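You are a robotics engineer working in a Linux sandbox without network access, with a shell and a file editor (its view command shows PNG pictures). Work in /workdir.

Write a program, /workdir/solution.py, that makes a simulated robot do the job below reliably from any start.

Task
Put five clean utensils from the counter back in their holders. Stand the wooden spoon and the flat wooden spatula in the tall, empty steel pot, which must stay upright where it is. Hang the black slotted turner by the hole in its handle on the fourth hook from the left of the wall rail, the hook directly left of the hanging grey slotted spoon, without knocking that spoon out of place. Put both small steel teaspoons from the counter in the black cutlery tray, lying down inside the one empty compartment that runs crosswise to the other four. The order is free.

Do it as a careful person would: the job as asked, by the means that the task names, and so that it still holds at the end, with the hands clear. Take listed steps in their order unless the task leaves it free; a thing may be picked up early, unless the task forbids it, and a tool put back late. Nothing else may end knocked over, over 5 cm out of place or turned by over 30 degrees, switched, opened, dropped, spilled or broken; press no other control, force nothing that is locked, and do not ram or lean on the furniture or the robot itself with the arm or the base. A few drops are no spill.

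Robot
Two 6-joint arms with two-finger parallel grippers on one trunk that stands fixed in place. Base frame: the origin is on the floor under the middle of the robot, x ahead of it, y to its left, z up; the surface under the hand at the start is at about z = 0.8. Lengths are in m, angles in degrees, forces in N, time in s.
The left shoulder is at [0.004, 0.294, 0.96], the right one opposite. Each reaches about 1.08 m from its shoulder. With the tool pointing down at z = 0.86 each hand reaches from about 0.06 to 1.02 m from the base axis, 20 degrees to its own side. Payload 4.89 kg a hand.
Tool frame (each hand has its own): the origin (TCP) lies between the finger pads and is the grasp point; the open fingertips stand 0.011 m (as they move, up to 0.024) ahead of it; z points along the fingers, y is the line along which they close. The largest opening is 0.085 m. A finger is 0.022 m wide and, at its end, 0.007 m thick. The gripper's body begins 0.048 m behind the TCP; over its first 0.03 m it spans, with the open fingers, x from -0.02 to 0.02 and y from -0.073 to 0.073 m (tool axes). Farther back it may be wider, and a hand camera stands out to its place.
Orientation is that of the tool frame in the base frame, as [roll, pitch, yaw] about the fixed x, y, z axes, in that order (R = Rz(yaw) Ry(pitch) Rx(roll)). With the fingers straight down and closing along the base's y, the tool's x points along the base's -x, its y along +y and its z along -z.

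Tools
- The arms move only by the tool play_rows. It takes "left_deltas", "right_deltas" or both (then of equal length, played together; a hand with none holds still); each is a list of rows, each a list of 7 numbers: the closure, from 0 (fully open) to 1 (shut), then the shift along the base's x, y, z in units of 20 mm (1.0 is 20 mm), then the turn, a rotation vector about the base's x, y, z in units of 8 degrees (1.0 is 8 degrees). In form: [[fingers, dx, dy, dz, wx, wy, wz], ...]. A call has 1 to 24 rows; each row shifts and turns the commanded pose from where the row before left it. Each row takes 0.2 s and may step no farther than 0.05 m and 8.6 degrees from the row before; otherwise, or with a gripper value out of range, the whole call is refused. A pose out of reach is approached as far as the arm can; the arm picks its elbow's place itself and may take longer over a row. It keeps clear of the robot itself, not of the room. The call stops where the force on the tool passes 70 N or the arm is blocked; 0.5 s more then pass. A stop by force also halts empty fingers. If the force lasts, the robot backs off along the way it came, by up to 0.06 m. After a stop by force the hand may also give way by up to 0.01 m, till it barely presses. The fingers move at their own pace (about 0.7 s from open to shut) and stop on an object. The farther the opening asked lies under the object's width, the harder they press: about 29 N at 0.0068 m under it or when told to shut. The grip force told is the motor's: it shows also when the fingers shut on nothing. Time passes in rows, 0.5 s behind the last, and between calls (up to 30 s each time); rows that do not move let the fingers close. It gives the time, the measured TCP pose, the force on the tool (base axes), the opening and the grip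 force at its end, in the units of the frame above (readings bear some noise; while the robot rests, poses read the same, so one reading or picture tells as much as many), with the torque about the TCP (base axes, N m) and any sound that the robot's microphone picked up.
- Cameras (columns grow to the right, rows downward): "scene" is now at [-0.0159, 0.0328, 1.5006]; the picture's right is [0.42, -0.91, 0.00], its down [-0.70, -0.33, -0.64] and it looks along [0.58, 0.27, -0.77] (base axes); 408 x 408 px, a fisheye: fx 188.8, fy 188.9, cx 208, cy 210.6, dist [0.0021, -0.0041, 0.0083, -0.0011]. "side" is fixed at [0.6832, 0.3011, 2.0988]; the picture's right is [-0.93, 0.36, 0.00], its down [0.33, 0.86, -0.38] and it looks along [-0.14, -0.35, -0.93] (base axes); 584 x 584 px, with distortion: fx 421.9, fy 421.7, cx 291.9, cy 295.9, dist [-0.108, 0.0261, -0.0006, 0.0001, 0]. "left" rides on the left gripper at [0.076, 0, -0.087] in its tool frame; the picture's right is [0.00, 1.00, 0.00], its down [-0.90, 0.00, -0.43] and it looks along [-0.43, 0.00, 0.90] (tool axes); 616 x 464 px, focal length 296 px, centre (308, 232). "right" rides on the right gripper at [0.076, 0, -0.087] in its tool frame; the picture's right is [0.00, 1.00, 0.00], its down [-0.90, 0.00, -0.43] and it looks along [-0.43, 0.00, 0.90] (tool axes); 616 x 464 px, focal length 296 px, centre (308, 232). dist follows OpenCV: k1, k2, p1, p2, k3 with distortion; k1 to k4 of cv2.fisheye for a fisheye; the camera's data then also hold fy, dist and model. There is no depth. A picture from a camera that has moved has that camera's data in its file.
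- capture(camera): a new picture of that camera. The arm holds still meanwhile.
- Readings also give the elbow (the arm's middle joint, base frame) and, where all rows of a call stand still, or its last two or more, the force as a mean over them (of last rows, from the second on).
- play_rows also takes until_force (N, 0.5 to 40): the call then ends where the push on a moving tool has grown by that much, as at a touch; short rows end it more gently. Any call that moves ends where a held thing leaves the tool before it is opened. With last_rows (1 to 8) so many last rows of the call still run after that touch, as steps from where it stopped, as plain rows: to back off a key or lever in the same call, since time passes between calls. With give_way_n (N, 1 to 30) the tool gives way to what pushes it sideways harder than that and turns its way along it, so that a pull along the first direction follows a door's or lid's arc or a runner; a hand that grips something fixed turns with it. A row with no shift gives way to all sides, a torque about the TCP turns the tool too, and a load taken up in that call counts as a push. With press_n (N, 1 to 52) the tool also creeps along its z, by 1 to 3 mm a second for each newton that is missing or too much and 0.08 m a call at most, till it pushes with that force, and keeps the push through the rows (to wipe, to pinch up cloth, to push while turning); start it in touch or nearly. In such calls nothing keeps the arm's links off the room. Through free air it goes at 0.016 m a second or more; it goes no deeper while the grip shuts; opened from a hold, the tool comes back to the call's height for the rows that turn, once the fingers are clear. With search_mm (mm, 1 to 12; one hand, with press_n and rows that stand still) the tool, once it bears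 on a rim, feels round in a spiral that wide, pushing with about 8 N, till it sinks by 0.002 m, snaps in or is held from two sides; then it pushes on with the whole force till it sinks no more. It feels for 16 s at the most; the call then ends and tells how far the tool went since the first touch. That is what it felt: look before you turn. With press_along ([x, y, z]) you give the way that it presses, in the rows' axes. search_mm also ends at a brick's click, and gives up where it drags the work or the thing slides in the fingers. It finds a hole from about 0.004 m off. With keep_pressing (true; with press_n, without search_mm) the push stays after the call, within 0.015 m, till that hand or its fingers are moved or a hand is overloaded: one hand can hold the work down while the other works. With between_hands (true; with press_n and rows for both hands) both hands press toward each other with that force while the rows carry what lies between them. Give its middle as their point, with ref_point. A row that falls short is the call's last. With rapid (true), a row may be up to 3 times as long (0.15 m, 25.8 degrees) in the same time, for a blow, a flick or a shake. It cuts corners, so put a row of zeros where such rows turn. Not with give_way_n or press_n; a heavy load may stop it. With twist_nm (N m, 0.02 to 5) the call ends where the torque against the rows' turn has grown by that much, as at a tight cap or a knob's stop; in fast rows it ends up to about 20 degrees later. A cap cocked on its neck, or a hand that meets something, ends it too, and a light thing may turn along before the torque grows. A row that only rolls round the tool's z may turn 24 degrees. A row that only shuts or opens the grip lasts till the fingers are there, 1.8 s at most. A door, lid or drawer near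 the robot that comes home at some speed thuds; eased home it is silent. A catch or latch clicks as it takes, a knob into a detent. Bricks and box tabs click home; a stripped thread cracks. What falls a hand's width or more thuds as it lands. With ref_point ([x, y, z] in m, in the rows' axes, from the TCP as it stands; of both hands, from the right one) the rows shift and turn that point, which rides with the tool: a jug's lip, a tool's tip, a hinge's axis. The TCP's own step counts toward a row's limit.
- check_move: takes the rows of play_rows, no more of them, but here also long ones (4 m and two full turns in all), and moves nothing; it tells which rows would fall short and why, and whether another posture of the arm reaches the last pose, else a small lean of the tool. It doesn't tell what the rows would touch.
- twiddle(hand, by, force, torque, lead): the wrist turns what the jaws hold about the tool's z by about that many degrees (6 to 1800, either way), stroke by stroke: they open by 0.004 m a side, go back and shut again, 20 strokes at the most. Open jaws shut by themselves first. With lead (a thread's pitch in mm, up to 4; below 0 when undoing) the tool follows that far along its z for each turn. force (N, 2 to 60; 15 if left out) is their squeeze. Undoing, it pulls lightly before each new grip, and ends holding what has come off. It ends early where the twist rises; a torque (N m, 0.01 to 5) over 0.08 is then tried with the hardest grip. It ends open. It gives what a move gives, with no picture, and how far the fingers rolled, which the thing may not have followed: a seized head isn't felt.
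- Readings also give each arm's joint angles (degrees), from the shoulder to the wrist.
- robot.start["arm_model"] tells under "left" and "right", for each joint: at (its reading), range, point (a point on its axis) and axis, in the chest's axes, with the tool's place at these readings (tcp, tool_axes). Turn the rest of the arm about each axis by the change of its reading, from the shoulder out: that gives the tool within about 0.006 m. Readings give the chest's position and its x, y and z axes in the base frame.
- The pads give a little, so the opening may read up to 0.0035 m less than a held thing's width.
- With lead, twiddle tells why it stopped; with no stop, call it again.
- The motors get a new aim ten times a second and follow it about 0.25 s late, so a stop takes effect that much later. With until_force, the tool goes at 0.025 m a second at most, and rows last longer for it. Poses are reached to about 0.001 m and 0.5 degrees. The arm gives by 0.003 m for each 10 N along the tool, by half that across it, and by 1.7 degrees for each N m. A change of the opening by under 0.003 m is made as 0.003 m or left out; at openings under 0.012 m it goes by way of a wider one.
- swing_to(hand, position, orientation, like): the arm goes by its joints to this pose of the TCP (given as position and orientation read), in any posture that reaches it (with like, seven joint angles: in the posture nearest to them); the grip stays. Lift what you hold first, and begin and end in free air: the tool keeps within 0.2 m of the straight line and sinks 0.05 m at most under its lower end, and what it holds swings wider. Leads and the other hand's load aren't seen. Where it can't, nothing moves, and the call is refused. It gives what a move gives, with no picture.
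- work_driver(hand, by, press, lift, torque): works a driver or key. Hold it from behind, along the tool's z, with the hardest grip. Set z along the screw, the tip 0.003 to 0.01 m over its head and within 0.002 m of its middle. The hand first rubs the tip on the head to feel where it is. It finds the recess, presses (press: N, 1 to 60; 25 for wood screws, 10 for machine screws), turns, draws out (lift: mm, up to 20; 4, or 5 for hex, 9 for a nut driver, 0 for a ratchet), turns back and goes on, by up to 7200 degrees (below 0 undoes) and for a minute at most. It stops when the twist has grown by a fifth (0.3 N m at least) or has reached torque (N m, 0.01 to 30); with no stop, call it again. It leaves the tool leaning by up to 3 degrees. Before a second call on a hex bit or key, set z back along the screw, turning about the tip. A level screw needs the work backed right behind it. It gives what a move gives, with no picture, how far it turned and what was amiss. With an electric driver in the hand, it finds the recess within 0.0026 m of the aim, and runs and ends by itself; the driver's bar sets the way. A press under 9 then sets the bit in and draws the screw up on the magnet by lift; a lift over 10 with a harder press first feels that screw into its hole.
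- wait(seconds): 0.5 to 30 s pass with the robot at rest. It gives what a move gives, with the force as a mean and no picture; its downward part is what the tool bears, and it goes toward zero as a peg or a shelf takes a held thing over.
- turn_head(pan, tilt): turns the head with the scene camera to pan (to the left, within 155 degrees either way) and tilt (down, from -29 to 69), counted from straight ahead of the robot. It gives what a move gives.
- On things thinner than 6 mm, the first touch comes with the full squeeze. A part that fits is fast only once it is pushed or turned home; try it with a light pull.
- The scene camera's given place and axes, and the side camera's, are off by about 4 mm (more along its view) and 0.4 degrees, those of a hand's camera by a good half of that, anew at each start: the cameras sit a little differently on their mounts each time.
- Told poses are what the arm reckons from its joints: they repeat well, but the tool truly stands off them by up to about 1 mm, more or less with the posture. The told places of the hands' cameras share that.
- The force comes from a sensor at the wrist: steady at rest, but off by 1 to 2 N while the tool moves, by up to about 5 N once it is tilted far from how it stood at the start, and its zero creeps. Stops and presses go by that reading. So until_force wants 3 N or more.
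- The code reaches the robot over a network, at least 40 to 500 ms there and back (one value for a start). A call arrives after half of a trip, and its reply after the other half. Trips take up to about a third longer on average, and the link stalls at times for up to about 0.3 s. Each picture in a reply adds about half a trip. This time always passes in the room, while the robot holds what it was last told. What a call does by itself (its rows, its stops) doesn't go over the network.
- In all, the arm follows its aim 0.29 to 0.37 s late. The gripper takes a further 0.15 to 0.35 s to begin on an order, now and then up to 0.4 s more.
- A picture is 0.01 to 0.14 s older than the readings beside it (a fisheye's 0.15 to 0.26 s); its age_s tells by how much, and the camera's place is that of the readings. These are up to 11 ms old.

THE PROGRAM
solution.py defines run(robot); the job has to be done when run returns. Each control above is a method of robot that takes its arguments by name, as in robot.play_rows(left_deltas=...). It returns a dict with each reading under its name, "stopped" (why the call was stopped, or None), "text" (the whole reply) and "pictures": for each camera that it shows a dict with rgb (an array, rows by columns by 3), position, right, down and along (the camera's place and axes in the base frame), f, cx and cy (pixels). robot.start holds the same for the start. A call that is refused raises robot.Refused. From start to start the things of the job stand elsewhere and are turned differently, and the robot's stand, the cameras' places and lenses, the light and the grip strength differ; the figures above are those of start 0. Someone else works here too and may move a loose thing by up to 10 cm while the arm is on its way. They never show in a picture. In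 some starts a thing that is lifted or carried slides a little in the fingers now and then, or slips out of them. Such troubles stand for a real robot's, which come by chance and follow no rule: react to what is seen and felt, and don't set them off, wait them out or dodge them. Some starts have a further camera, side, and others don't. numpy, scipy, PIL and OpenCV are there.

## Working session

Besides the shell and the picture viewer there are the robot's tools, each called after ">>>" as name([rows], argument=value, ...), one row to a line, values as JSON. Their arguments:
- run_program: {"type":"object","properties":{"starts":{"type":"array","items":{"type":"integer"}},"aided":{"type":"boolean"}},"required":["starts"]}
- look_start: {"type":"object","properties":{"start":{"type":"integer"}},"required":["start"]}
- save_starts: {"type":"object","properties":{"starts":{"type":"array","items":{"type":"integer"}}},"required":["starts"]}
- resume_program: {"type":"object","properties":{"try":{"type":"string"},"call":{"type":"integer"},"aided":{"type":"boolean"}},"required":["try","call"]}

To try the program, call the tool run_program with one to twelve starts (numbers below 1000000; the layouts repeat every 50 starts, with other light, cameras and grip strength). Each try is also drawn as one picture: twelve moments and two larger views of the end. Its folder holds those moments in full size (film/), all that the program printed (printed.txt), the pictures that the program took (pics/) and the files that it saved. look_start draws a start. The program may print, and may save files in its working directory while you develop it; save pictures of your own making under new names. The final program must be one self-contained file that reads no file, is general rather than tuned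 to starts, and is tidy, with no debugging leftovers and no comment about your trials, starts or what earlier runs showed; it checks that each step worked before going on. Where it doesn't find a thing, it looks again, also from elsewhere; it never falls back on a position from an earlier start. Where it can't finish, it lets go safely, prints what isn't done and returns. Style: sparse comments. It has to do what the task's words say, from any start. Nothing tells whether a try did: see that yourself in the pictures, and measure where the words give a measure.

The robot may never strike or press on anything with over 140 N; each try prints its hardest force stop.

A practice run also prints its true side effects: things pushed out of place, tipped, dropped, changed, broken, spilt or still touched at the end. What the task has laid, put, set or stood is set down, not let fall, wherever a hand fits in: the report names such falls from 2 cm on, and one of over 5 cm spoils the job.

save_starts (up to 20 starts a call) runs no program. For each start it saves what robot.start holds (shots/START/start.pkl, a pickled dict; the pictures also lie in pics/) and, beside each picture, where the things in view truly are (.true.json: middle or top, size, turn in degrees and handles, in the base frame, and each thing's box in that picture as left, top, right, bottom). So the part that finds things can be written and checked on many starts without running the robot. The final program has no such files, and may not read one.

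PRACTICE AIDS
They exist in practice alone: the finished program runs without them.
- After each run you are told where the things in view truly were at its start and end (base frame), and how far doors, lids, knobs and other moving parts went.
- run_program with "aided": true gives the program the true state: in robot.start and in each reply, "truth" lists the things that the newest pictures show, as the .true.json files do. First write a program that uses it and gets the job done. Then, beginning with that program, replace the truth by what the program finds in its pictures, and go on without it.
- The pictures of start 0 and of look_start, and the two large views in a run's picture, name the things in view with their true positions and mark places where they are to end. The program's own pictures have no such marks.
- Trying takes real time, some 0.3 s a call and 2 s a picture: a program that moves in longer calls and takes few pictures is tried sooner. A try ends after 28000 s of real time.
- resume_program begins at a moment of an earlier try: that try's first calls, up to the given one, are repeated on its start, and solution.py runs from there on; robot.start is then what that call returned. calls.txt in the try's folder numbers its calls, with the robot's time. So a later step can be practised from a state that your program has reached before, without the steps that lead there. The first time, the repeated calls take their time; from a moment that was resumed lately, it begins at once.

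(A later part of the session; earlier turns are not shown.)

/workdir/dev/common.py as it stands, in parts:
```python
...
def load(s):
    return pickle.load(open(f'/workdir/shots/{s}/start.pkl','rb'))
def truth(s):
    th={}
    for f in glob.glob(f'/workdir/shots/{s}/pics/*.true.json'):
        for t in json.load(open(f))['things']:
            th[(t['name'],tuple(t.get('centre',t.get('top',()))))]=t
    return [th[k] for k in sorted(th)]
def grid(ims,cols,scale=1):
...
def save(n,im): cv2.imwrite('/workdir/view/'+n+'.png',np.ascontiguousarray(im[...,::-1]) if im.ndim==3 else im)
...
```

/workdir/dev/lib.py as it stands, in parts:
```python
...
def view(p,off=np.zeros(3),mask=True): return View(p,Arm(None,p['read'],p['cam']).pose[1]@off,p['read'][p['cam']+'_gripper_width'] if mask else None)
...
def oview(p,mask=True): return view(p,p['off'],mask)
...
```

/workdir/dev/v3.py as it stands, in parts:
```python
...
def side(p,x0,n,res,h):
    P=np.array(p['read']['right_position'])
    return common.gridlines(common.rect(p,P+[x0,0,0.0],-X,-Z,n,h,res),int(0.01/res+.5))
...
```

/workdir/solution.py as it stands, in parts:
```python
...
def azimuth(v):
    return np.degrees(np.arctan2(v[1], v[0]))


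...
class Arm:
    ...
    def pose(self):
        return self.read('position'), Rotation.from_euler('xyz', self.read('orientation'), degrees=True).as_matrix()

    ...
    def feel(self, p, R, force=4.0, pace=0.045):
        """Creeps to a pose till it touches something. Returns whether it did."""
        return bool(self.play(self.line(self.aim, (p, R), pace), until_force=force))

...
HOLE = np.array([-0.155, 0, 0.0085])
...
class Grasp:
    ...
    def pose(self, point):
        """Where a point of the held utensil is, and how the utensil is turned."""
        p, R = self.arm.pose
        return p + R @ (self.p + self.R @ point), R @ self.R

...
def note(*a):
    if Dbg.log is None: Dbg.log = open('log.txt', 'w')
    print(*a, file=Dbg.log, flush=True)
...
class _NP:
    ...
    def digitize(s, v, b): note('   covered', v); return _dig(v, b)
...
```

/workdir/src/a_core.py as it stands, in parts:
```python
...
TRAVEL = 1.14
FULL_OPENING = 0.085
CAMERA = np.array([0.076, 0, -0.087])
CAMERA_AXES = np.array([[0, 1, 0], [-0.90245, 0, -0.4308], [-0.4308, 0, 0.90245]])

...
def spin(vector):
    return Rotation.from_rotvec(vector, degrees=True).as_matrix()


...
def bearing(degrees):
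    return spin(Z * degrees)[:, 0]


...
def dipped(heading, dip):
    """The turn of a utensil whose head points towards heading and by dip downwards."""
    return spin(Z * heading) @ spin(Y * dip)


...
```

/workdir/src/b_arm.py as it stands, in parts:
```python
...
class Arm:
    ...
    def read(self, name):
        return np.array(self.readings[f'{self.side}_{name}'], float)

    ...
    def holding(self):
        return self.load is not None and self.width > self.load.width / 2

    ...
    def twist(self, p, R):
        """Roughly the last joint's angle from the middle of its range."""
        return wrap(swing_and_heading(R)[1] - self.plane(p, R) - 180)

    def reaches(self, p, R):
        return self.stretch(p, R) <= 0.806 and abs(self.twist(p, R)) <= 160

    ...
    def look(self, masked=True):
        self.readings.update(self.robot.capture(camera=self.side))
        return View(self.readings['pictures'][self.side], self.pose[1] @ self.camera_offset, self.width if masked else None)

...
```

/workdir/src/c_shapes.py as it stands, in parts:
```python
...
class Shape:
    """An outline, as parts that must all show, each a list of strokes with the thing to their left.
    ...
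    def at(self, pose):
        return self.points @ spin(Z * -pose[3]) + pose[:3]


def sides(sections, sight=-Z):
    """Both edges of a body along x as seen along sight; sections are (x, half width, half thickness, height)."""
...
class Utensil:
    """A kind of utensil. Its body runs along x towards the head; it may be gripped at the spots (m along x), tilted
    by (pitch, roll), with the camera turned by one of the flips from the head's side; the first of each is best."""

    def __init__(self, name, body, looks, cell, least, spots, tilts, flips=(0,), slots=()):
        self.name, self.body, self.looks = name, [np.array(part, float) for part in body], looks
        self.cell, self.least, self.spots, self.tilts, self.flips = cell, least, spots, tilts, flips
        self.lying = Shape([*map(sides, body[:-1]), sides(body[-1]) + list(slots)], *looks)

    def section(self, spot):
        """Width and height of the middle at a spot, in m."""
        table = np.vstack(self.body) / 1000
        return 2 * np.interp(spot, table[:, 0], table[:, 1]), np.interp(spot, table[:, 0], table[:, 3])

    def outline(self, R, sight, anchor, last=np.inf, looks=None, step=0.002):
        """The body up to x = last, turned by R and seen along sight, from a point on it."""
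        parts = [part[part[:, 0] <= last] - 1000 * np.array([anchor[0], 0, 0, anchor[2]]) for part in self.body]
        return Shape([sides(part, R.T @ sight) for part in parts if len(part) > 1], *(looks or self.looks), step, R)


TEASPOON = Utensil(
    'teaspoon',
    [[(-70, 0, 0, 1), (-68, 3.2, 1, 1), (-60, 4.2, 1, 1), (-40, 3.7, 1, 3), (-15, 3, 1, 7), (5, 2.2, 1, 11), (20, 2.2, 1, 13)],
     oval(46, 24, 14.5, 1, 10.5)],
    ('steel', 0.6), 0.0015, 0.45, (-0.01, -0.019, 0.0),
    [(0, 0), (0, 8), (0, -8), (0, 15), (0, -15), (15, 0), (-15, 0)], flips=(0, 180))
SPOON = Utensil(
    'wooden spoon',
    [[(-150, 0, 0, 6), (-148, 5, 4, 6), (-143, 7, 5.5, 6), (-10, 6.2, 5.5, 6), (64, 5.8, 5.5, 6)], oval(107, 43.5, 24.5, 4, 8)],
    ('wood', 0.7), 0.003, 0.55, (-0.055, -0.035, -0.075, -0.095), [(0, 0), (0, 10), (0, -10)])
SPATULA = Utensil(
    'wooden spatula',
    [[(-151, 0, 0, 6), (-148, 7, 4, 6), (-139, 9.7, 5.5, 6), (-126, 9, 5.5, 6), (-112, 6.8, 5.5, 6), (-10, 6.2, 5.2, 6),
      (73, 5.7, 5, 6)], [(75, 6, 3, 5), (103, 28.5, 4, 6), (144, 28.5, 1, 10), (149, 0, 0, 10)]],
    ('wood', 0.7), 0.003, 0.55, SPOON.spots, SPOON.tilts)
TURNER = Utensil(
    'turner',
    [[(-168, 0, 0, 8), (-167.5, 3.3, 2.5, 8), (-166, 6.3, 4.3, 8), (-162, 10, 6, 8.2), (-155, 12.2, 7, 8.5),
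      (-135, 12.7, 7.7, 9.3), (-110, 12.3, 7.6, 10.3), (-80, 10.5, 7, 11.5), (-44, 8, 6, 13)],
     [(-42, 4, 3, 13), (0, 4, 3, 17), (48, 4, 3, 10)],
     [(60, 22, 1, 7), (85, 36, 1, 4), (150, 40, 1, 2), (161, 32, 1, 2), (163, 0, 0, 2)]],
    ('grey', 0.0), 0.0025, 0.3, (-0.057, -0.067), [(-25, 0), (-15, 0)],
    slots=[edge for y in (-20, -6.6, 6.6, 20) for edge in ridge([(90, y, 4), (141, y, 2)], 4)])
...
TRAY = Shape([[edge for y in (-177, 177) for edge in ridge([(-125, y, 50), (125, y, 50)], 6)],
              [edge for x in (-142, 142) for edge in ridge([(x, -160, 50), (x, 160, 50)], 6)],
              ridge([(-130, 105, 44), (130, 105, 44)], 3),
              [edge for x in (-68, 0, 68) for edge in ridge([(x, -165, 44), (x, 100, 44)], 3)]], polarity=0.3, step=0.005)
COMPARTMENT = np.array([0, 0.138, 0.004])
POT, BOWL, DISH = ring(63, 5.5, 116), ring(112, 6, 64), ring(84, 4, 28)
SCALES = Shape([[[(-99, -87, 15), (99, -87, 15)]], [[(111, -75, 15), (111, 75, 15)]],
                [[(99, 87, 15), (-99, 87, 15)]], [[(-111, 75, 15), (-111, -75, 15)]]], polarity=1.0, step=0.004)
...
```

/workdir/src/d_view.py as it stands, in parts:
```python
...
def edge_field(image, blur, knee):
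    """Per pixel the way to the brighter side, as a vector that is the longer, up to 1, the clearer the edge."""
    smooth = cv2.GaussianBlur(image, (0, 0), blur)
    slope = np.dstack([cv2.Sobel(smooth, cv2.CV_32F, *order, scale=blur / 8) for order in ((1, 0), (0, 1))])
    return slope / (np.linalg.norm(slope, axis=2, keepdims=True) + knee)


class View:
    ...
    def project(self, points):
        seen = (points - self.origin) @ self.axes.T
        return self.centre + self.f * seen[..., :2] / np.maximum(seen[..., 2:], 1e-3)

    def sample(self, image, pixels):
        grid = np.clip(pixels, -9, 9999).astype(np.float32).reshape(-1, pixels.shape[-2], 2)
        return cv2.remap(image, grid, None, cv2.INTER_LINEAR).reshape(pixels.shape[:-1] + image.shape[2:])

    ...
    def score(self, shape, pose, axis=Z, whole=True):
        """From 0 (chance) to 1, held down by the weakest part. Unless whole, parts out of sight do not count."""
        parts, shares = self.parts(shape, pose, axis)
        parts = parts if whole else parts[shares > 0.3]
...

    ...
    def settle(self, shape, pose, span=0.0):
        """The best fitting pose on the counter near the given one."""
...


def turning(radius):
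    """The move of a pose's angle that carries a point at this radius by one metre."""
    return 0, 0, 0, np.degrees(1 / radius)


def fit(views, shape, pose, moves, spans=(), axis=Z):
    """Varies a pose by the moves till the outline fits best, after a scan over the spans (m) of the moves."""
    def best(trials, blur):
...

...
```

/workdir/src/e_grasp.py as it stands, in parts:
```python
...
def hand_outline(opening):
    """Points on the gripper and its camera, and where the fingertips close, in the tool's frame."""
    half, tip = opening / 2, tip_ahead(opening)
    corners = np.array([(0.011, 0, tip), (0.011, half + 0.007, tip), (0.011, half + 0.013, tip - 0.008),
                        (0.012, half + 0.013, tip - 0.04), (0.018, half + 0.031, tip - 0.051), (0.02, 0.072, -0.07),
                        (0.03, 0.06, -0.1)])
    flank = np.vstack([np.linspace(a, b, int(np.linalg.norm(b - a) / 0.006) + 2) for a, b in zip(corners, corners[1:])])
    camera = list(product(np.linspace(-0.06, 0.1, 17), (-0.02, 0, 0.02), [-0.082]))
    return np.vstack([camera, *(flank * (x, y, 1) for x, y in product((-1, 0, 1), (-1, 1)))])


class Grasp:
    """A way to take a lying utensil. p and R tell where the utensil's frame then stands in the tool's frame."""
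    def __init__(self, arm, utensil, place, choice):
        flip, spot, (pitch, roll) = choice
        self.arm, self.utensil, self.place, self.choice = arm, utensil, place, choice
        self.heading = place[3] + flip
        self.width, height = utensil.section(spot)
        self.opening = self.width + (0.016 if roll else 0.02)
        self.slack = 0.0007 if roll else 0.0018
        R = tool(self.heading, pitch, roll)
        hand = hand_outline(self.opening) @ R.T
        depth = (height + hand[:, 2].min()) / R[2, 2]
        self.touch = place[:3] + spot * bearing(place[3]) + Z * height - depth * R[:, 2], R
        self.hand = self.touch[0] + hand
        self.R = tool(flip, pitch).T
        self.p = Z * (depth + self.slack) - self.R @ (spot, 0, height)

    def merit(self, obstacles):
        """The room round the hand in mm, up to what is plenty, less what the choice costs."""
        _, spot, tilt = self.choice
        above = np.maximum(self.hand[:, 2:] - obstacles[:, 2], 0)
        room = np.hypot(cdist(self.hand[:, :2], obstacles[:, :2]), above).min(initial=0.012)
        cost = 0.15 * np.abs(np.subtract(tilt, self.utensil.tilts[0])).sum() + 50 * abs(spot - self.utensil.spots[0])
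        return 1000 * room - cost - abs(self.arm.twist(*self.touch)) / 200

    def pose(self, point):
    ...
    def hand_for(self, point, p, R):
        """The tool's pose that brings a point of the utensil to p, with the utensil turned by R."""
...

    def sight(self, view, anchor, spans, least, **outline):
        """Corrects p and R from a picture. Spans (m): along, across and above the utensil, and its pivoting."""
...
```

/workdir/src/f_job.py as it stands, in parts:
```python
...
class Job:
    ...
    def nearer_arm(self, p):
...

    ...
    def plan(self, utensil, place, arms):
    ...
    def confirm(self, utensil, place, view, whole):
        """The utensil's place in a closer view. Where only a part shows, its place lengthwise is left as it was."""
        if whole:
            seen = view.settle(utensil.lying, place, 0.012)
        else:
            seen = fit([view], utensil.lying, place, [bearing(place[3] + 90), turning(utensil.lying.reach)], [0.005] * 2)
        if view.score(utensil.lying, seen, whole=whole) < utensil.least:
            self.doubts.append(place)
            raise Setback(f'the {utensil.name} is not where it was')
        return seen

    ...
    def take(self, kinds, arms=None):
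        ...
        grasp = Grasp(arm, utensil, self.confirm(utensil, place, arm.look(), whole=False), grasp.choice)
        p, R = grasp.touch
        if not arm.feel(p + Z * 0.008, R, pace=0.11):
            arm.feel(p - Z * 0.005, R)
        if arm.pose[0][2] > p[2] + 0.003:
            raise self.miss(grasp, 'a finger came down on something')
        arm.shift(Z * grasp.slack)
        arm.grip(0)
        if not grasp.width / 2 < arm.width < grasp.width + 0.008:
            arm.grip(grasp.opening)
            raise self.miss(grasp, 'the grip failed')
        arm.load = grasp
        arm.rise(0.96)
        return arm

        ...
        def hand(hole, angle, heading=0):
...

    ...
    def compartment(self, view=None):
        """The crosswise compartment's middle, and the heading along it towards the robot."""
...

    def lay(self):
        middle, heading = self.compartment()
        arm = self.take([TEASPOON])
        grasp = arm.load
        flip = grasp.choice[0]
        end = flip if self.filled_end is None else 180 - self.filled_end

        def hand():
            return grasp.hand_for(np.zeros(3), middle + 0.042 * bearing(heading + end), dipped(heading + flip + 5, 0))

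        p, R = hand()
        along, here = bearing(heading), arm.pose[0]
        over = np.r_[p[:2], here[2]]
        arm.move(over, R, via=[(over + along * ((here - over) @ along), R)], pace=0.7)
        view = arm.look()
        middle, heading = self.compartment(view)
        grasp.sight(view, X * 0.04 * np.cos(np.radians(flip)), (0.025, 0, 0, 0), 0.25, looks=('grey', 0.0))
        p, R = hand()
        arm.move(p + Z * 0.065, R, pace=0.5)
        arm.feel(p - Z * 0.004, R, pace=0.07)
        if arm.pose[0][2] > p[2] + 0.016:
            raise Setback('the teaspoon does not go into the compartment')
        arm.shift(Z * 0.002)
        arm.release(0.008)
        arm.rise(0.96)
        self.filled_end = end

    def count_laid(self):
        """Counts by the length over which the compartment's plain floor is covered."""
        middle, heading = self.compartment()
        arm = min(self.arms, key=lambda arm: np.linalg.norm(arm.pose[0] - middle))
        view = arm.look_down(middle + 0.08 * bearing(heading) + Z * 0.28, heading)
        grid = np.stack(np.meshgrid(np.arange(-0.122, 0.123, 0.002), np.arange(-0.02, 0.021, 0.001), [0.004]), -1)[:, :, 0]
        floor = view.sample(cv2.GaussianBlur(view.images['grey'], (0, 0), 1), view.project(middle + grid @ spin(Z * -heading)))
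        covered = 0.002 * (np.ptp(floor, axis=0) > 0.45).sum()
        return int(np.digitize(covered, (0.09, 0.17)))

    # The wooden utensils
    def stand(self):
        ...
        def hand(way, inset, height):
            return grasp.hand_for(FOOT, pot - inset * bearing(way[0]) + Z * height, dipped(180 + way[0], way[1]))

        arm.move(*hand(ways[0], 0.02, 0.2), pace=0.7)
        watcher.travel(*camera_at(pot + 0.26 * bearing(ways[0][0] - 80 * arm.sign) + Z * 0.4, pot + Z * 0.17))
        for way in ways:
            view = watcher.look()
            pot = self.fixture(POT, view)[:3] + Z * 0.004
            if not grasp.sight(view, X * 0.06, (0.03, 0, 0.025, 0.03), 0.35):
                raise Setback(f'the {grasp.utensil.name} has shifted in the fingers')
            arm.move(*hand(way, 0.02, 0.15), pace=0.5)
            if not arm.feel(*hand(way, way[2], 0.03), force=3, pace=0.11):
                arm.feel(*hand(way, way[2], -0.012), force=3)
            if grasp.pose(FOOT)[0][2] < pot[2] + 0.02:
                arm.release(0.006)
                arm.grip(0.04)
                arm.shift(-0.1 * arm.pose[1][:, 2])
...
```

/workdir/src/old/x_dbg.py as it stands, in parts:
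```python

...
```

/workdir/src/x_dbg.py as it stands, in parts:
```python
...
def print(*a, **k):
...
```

```bash
cd /workdir; python3 - <<'E'
import re
def sub(f,a,b,n=1):
    s=open(f).read(); assert s.count(a)>=1,(f,a); open(f,'w').write(s.replace(a,b) if n==0 else s.replace(a,b,n))
c='src/c_shapes.py'
sub(c,'''    """A kind of utensil. Its body runs along x towards the head; it may be gripped at the spots (m along x), tilted
    by (pitch, roll), with the camera turned by one of the flips from the head's side; the first of each is best."""

    def __init__(self, name, body, looks, cell, least, spots, tilts, flips=(0,), slots=()):
        self.name, self.body, self.looks = name, [np.array(part, float) for part in body], looks
        self.cell, self.least, self.spots, self.tilts, self.flips = cell, least, spots, tilts, flips
        self.lying = Shape([*map(sides, body[:-1]), sides(body[-1]) + list(slots)], *looks)
''','''    """A kind of utensil. Its body runs along x towards the head. It looks (channel, polarity, least score) one way from
    afar and may look another from close by. It may be gripped at the spots (m along x), tilted by (pitch, roll), with
    the camera turned by one of the flips from the head's side; the first of each is best."""

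    def __init__(self, name, body, looks, cell, spots, tilts, flips=(0,), slots=(), close_looks=None):
        self.name, self.body, self.looks = name, [np.array(part, float) for part in body], looks[:2]
        self.cell, self.spots, self.tilts, self.flips = cell, spots, tilts, flips
        parts, close_looks = [*map(sides, body[:-1]), sides(body[-1]) + list(slots)], close_looks or looks
        self.lying, self.least = Shape(parts, *looks[:2]), looks[2]
        self.close, self.least_close = Shape(parts, *close_looks[:2]), close_looks[2]
''')
sub(c,"""('steel', 0.6), 0.0015, 0.45, (-0.01, -0.019, 0.0),
    [(0, 0), (0, 8), (0, -8), (0, 15), (0, -15), (15, 0), (-15, 0)], flips=(0, 180))""","""('steel', 0.6, 0.45), 0.0015, (-0.01, -0.019, 0.0), [(0, 0), (0, 6), (0, -6), (0, 12), (0, -12), (15, 0), (-15, 0)],
    flips=(0, 180), close_looks=('grey', 0.25, 0.31))""")
sub(c,"('wood', 0.7), 0.003, 0.55, ","('wood', 0.7, 0.55), 0.003, ",0)
sub(c,"('grey', 0.0), 0.0025, 0.3, ","('grey', 0.0, 0.3), 0.0025, ")
e='src/e_grasp.py'
sub(e,"self.opening = self.width + (0.016 if roll else 0.02)","self.opening = self.width + 0.014")
sub(e,'''        _, spot, tilt = self.choice
        above = np.maximum(self.hand[:, 2:] - obstacles[:, 2], 0)
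        room = np.hypot(cdist(self.hand[:, :2], obstacles[:, :2]), above).min(initial=0.012)
        cost = 0.15 * np.abs(np.subtract(tilt, self.utensil.tilts[0])).sum() + 50 * abs(spot - self.utensil.spots[0])
        return 1000 * room - cost - abs(self.arm.twist(*self.touch)) / 200
''','''        flip, spot, tilt = self.choice
        above = np.maximum(self.hand[:, 2:] - obstacles[:, 2], 0)
        room = np.hypot(cdist(self.hand[:, :2], obstacles[:, :2]), above).min(initial=0.008)
        cost = np.abs(np.subtract(tilt, self.utensil.tilts[0])) @ (0.15, 0.4) + 50 * abs(spot - self.utensil.spots[0])
        return 1000 * room - cost - flip / 200 - abs(self.arm.twist(*self.touch)) / 200
''')
f='src/f_job.py'
sub(f,'''        if whole:
            seen = view.settle(utensil.lying, place, 0.012)
        else:
            seen = fit([view], utensil.lying, place, [bearing(place[3] + 90), turning(utensil.lying.reach)], [0.005] * 2)
        if view.score(utensil.lying, seen, whole=whole) < utensil.least:
''','''        shape = utensil.close
        if whole:
            seen = view.settle(shape, place, 0.012)
        else:
            seen = fit([view], shape, place, [bearing(place[3] + 90), turning(shape.reach)], [0.005] * 2)
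        if view.score(shape, seen, whole=whole) < utensil.least_close:
''')
sub(f,"if not grasp.width / 2 < arm.width < grasp.width + 0.008:","if not EMPTY < arm.width < grasp.width + 0.008:")
sub('src/b_arm.py',"self.width > self.load.width / 2","self.width > EMPTY")
sub('src/a_core.py',"FULL_OPENING = 0.085\n","FULL_OPENING = 0.085\nEMPTY = 0.0015\n")
sub(f,"middle + 0.042 * bearing","middle + 0.038 * bearing")
sub(f,'''        view = arm.look()
        middle, heading = self.compartment(view)
        grasp.sight(view, X * 0.04 * np.cos(np.radians(flip)), (0.025, 0, 0, 0), 0.25, looks=('grey', 0.0))
''','''        middle, heading = self.compartment(arm.look())
''')
sub(f,"if not grasp.sight(view, X * 0.06, (0.03, 0, 0.025, 0.03), 0.35):","if not grasp.sight(view, grasp.held, (0, 0, 0.006, 0.06), 0.4, last=75):")
sub(e,"        self.opening = self.width + 0.014\n","        self.held = np.array([spot, 0, height])\n        self.opening = self.width + 0.014\n")
sub(e,"self.R @ (spot, 0, height)","self.R @ self.held")
E
grep -h -E "w 0\.00[0-4]" runs/014*/log.txt | awk '{for(i=1;i<=NF;i++) if($i=="w") print $3, $(i+1)}' | sort | uniq -c | head -30
cd dev; cat > t18.py <<'E'
from lib import *
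class Rb: pass
K={'teaspoon':TEASPOON,'wooden spoon':SPOON,'wooden spatula':SPATULA,'turner':TURNER}
def scene(s):
    rb=Rb(); rb.start=load(s); rb.Refused=ValueError; job=Job(rb); T=truth(s); names=set()
    hook=[t for t in T if 'hook' in t['name']][0]['top']; off=np.array([hook[0]-.887,hook[1]+.057,0,0])
    for t in T:
        if t['name'] in K and 'centre' in t and not any(k is K[t['name']] and np.hypot(*(p[:2]-t['centre'][:2]))<.01 for k,p in job.lying): job.lying.append((K[t['name']],np.array([*t['centre'][:2],.8,t['yaw']])))
        elif t['name']=='oil pot': job.fixtures[POT]=np.array([*t['top'][:2],.8,0])
        elif t['name']=='cutlery tray' and 'top' in t:
            yaw=t['yaw']+(180 if np.cos(np.radians(t['yaw']))<0 else 0); job.fixtures[TRAY]=np.array([*(np.array(t['top'])-spin(Z*yaw)@COMPARTMENT)[:2],.8,yaw])
        names.add(t['name'])
    job.fixtures[DISH]=np.array([.825,-.035,.8,0])+off; job.fixtures[SCALES]=np.array([.797,-.236,.8,0])+off
    return job,names
if __name__=='__main__':
  for s in range(40):
    job,names=scene(s); out=[]
    for kind in (TURNER,TEASPOON,TEASPOON,SPATULA,SPOON):
        i=[i for i,e in enumerate(job.lying) if e[0] is kind]
        if not i: out.append('-'); continue
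        _,place=job.lying.pop(i[0])
        arms=[job.right] if kind is TURNER else [job.right,job.left] if kind is not TEASPOON else sorted(job.arms,key=lambda a:a is not job.nearer_arm(place))
        g=job.plan(kind,place,arms)
        ob=np.vstack([sh.at(t) for sh,t in [*job.fixtures.items(),*((k.lying,t) for k,t in job.lying)]])
        room=np.hypot(cdist(g.hand[:,:2],ob[:,:2]),np.maximum(g.hand[:,2:]-ob[:,2],0)).min()*1000
        if room<9 or g.choice[1:]!=(kind.spots[0],kind.tilts[0]) or g.arm is not arms[0]: out.append(f'{kind.name[-7:]} {g.arm.side[0]} {g.choice} {room:.0f}')
    if out: print(s,' | '.join(out))
E
python3 t18.py
```

```text
      1 feel<lay 0.0029
      1 feel<lay 0.0032
      1 feel<lay 0.0033
      1 grip<take 0.0029
      1 grip<take 0.0032
      3 move<lay 0.0029
      3 move<lay 0.0032
      3 move<lay 0.0033
      1 move<take 0.0029
      1 move<take 0.0032
0 easpoon r (0, -0.019, (0, 0)) 8
1 easpoon l (0, -0.01, (15, 0)) 11 | easpoon r (0, -0.01, (0, -6)) 11
2 easpoon l (0, -0.019, (15, 0)) 10
3 easpoon l (0, -0.019, (0, -6)) 7 | easpoon r (0, -0.01, (0, 6)) 8
5 easpoon r (0, -0.01, (0, 12)) 12
7 easpoon r (0, -0.01, (0, 0)) 8
8 n spoon r (0, -0.035, (0, 0)) 19
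11 easpoon l (0, -0.01, (0, 6)) 6 | n spoon r (0, -0.075, (0, 0)) 10
13 easpoon l (0, -0.01, (15, 0)) 14 | n spoon r (0, -0.055, (0, 10)) 13
14 easpoon l (0, -0.01, (0, 0)) 1
17 easpoon r (0, 0.0, (0, 0)) 8
18 easpoon l (0, -0.01, (0, -6)) 12
20 spatula l (0, -0.055, (0, 0)) 79
21 easpoon l (0, -0.01, (15, 0)) 12
24 easpoon r (0, 0.0, (0, 0)) 7
27 easpoon r (0, 0.0, (0, 0)) 9
31 easpoon r (0, -0.01, (0, 6)) 8
32 easpoon r (0, -0.01, (0, 0)) 9
33 easpoon r (0, -0.01, (0, 6)) 11
35 easpoon l (0, -0.01, (0, -6)) 11
38 easpoon l (0, -0.01, (0, 0)) 1
```

```bash
cd /workdir/dev; cat > t19.py <<'E'
from t18 import *
for s in (14,38,11):
    job,names=scene(s)
    for j,(kind,place) in enumerate(job.lying):
        if kind is not TEASPOON: continue
        obs={n:sh.at(t) for n,(sh,t) in zip(['fix%d'%int(sh.reach*1000) for sh in job.fixtures]+[k.name+str(i) for i,(k,t) in enumerate(job.lying)],[*job.fixtures.items(),*((k.lying,t) for k,t in job.lying)]) if t is not place and n[:6]!='turner'}
        res=[]
        for ch in product(kind.flips,kind.spots,kind.tilts):
            g=Grasp(job.nearer_arm(place),kind,place,ch)
            r=min((np.hypot(cdist(g.hand[:,:2],ob[:,:2]),np.maximum(g.hand[:,2:]-ob[:,2],0)).min()*1000,n) for n,ob in obs.items())
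            res.append((round(r[0],1),r[1],ch,g.arm.reaches(g.touch[0]+Z*.18,g.touch[1])))
        if res[0][0]<8: print(s,place,job.fixtures[POT],'\n  ',res[0],sorted(res,reverse=True)[:7])
E
python3 t19.py; cd ..; python3 - <<'E'
import sys; sys.path.insert(0,'dev')
from common import *
save('a',grid([cv2.resize(load(s)['pictures']['left']['rgb'][0:300,150:550],None,fx=1.4,fy=1.4) for s in (14,38)],2))
E
```

```text
14 [  0.5    0.13   0.8  180.  ] [0.522 0.239 0.8   0.   ] 
   (np.float64(1.0), 'fix62', (0, -0.01, (0, 0)), np.True_) [(np.float64(1.4), 'fix62', (180, -0.01, (0, 12)), np.True_), (np.float64(1.4), 'fix62', (0, -0.01, (0, -12)), np.True_), (np.float64(1.2), 'fix62', (180, -0.019, (0, -12)), np.False_), (np.float64(1.2), 'fix62', (0, -0.019, (0, 12)), np.True_), (np.float64(1.1), 'fix62', (180, -0.019, (0, 0)), np.False_), (np.float64(1.1), 'fix62', (0, -0.019, (0, 0)), np.True_), (np.float64(1.0), 'fix62', (180, 0.0, (15, 0)), np.True_)]
38 [   0.55    0.03    0.8  -180.  ] [0.549 0.121 0.8   0.   ] 
   (np.float64(0.9), 'fix62', (0, -0.01, (0, 0)), np.True_) [(np.float64(1.2), 'fix62', (180, -0.01, (15, 0)), np.True_), (np.float64(1.2), 'fix62', (0, -0.01, (-15, 0)), np.True_), (np.float64(1.1), 'fix62', (180, 0.0, (0, 6)), np.True_), (np.float64(1.1), 'fix62', (180, -0.019, (15, 0)), np.True_), (np.float64(1.1), 'fix62', (180, -0.019, (0, -6)), np.True_), (np.float64(1.1), 'fix62', (180, -0.019, (-15, 0)), np.True_), (np.float64(1.1), 'fix62', (0, 0.0, (0, -6)), np.True_)]
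11 [  0.686   0.242   0.8   103.   ] [0.559 0.211 0.8   0.   ] 
   (np.float64(0.5), 'fix62', (0, -0.01, (0, 0)), np.True_) [(np.float64(16.5), 'fix62', (180, -0.01, (0, -12)), np.True_), (np.float64(16.5), 'fix62', (180, -0.019, (0, -12)), np.True_), (np.float64(16.5), 'fix62', (0, -0.01, (0, 12)), np.True_), (np.float64(16.5), 'fix62', (0, -0.019, (0, 12)), np.True_), (np.float64(15.6), 'fix62', (180, 0.0, (0, -12)), np.True_), (np.float64(15.6), 'fix62', (0, 0.0, (0, 12)), np.True_), (np.float64(5.9), 'fix62', (180, -0.01, (0, -6)), np.True_)]
```

View /workdir/view/a.png

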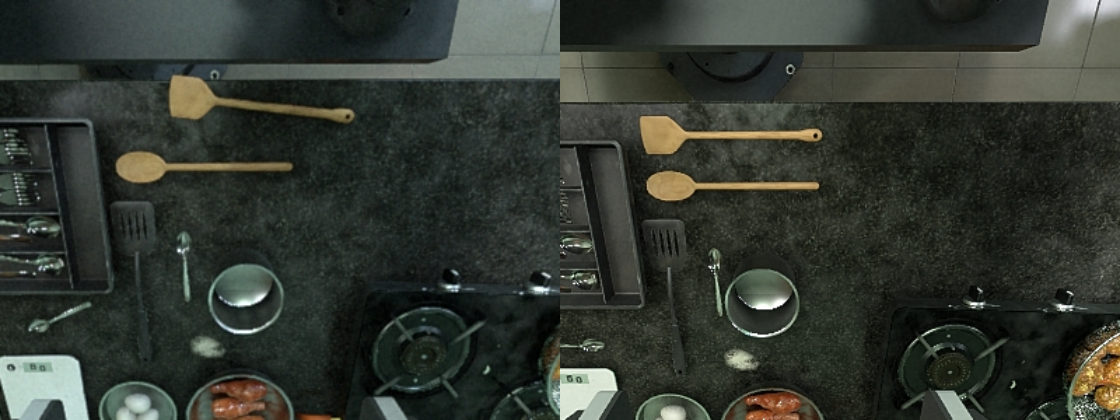

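```bash
cd /workdir; cat > dev/ed.py <<'E'
def sub(f,a,b,n=1):
    f='/workdir/src/'+f; s=open(f).read(); assert s.count(a)>=1,(f,a); open(f,'w').write(s.replace(a,b) if n==0 else s.replace(a,b,n))
E
cd dev; python3 - <<'E'
from ed import sub
sub('e_grasp.py','''(0.012, half + 0.013, tip - 0.04), (0.018, half + 0.031, tip - 0.051), (0.02, 0.072, -0.07),
                        (0.03, 0.06, -0.1)])''','''(0.012, half + 0.013, tip - 0.04), (0.016, half + 0.031, tip - 0.051), (0.016, 0.066, -0.064),
                        (0.016, 0.066, -0.074), (0.03, 0.045, -0.1), (0.04, 0.04, -0.2)])''')
sub('e_grasp.py',"self.slack = 0.0007 if roll else 0.0018","self.slack = 0.0007 if roll or pitch > 0 else 0.0018")
sub('e_grasp.py',"return 1000 * room - cost","return np.interp(1000 * room, (0, 4, 8), (-20, 4, 8)) - cost")
sub('c_shapes.py',"""(-0.01, -0.019, 0.0), [(0, 0), (0, 6), (0, -6), (0, 12), (0, -12), (15, 0), (-15, 0)],
""","""(-0.01, -0.019, 0.0), list(product((0, 15, 30, 45), (0, 6, -6, 12, -12))),
""")
E
sed -i 's/if room<9 or/if room<7.5 or/' t18.py; time python3 t18.py
```

```text
0 easpoon r (0, -0.019, (0, 0)) 8
1 easpoon r (0, -0.01, (0, -6)) 11
2 easpoon l (0, -0.01, (15, 0)) 9
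3 easpoon l (0, -0.01, (0, -6)) 12 | easpoon r (0, -0.01, (0, 6)) 8
5 easpoon r (0, -0.01, (0, 6)) 6
11 easpoon l (0, -0.01, (0, 6)) 11
13 easpoon l (0, -0.019, (0, 0)) 10 | n spoon r (0, -0.035, (0, 0)) 7
14 easpoon l (180, -0.01, (45, 0)) 12
17 easpoon r (0, 0.0, (0, 0)) 9
20 spatula l (0, -0.055, (0, 0)) 79
24 easpoon r (0, 0.0, (0, 0)) 8
27 easpoon r (0, 0.0, (0, 0)) 10
31 easpoon r (0, 0.0, (0, 6)) 8
33 easpoon r (0, -0.01, (0, 6)) 11
38 easpoon l (0, -0.019, (45, -6)) 10
real	0m55.525s
user	0m54.374s
sys	0m0.733s
```

```bash
cd /workdir/dev; python3 - <<'E'
from ed import sub
sub('f_job.py','''        end = flip if self.filled_end is None else 180 - self.filled_end

        def hand():
            return grasp.hand_for(np.zeros(3), middle + 0.038 * bearing(heading + end), dipped(heading + flip + 5, 0))
''','''        end = flip if self.filled_end is None else 180 - self.filled_end
        dip = max(pitch - 30, 0)

        def hand():
            place = middle + 0.038 * bearing(heading + end) + Z * 0.06 * np.sin(np.radians(dip))
            return grasp.hand_for(np.zeros(3), place, dipped(heading + flip + 5, -dip if flip else dip))
''')
sub('f_job.py',"        flip = grasp.choice[0]\n","        flip, _, (pitch, _) = grasp.choice\n")
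E
cat > t20.py <<'E'
from t18 import *
ims=[]
for run in sys.argv[1:]:
    s=int(run.split('start')[1]); job,_=scene(s%50); out=[]
    for f in sorted(glob.glob(f'/workdir/runs/{run}/shot*count_laid.pkl')):
        p=pickle.load(open(f,'rb')); v=oview(p); middle,heading=job.compartment(v)
        G=np.stack(np.meshgrid(np.arange(-0.122,0.123,0.002),np.arange(-0.02,0.021,0.001),[0.004]),-1)[:,:,0]
        px=v.project(middle+G@spin(Z*-heading))
        e=np.linalg.norm(v.sample(edge_field(v.images['grey'],1.0,0.1),px),axis=2).max(0)
        g=v.images['grey']; d=v.sample(abs(cv2.GaussianBlur(g,(0,0),1)-cv2.medianBlur(g.astype(np.float32),5)*0-cv2.GaussianBlur(g,(0,0),3)),px).max(0)
        out.append('%d/%d/%d:%d/%d/%d'%(*[2*(e>t).sum() for t in (.3,.4,.5)],*[2*(d>t).sum() for t in (.06,.09,.12)]))
        if len(out)<4: ims.append(cv2.resize((255*(v.sample(p['rgb'],px)/255.)**.7).astype(np.uint8),(246,44)))
    print(run,*out)
    while len(ims)%3: ims.append(ims[-1]*0)
save('a',grid(ims,3,1.3))
E
python3 t20.py 013_start0 014_start{1,2,3,4,5,6}
```

```text
013_start0 178/144/140:152/142/138
014_start1 178/146/140:148/140/130 190/160/142:156/142/136 186/154/140:152/140/138 188/166/144:162/140/134 188/164/140:158/142/134 184/164/140:164/142/132 184/158/144:154/140/134
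014_start2 80/30/6:38/6/0 174/154/134:140/136/136 198/176/140:172/144/138 200/176/138:170/142/136
014_start3 160/142/140:148/138/134 228/226/224:232/224/222
014_start4 186/162/142:172/146/138 186/150/142:162/144/140 188/166/144:174/140/140 186/160/142:168/148/140 192/164/140:174/144/138 192/164/142:184/148/138 186/158/142:174/146/140
014_start5 202/166/138:138/130/118 246/242/226:230/226/226
014_start6 38/8/2:14/0/0 40/8/2:16/0/0 46/10/2:10/2/0 36/16/2:18/2/0 40/18/2:14/4/0 40/12/2:16/2/0 46/18/2:12/4/0
```

View /workdir/view/a.png

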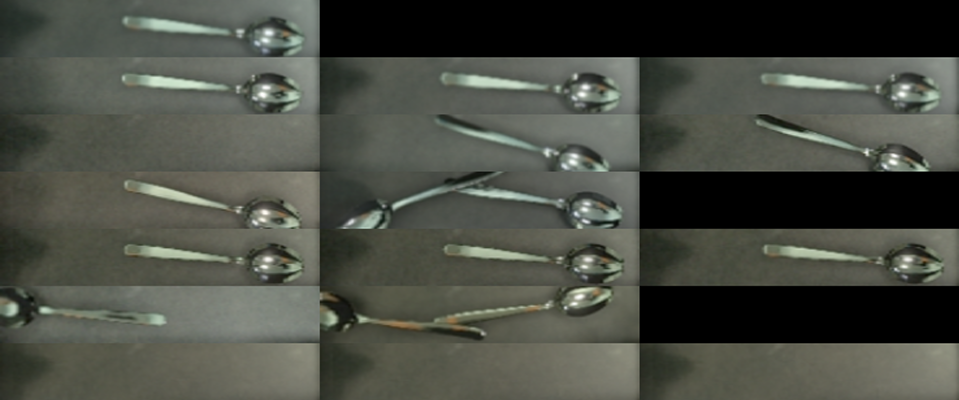

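```bash
cd /workdir/dev; python3 - <<'E'
from ed import sub
sub('f_job.py','''        floor = view.sample(cv2.GaussianBlur(view.images['grey'], (0, 0), 1), view.project(middle + grid @ spin(Z * -heading)))
        covered = 0.002 * (np.ptp(floor, axis=0) > 0.45).sum()
        return int(np.digitize(covered, (0.09, 0.17)))
''','''        edges = view.sample(edge_field(view.images['grey'], 1.0, 0.1), view.project(middle + grid @ spin(Z * -heading)))
        covered = 0.002 * (np.linalg.norm(edges, axis=2).max(0) > 0.5).sum()
        return int(np.digitize(covered, (0.08, 0.17)))
''')
E
cat > ../src/y_probe.py <<'E'

_sh = Job.sight_hook
def _sh2(self):
    self.tip = _sh(self); self.probed = False; return self.tip
Job.sight_hook = _sh2
_wh = Job.watch_handle
def _wh2(self, span):
    h = _wh(self, span)
    if sys._getframe(1).f_code.co_name == 'thread' and not self.probed and h[2] < self.tip[2] - 0.003:
        self.probed = True; arm = self.right; home = arm.aim; out = []
        U = arm.load.pose(HOLE)[1]; u = -U[:, 0]; v = np.cross(Z, u); v = v / np.linalg.norm(v)
        for d in (v, -v, u, -u):
            hit = arm.feel(home[0] + d * 0.006, home[1], force=3, pace=0.008)
            out.append((hit, np.round((arm.load.pose(HOLE)[0] - self.tip) * 1000, 1), np.round(arm.read('contact_force'), 1)))
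            arm.feel(*home, force=20, pace=0.03)
        h = _wh(self, span)
        a = [o[1] for o in out]
        note('PROBE beta', round(np.degrees(np.arccos(u[2])), 1), 'hdg', round(azimuth(u)), 'y', round(a[0][1], 1), round(a[1][1], 1), 'x', a[2][0], a[3][0], 'z', a[2][2], a[3][2], 'hit', *[int(o[0]) for o in out], 'after', np.round((h - self.tip) * 1000, 1))
    return h
Job.watch_handle = _wh2
E
cat build.sh; ./build.sh dev; cat ../src/y_probe.py >> ../solution.py; cd ..; python3 -m pyflakes solution.py 2>/dev/null | head; python3 -c "import solution"
```

```text
#!/bin/sh
cd /workdir/src; if [ "$1" = dev ]; then cat [a-f]_*.py x_dbg.py $2 > ../solution.py; else cat [a-f]_*.py > ../solution.py; fi
python3 -c "exec(open('/workdir/solution.py').read())" && wc -l ../solution.py
1021 ../solution.py
```

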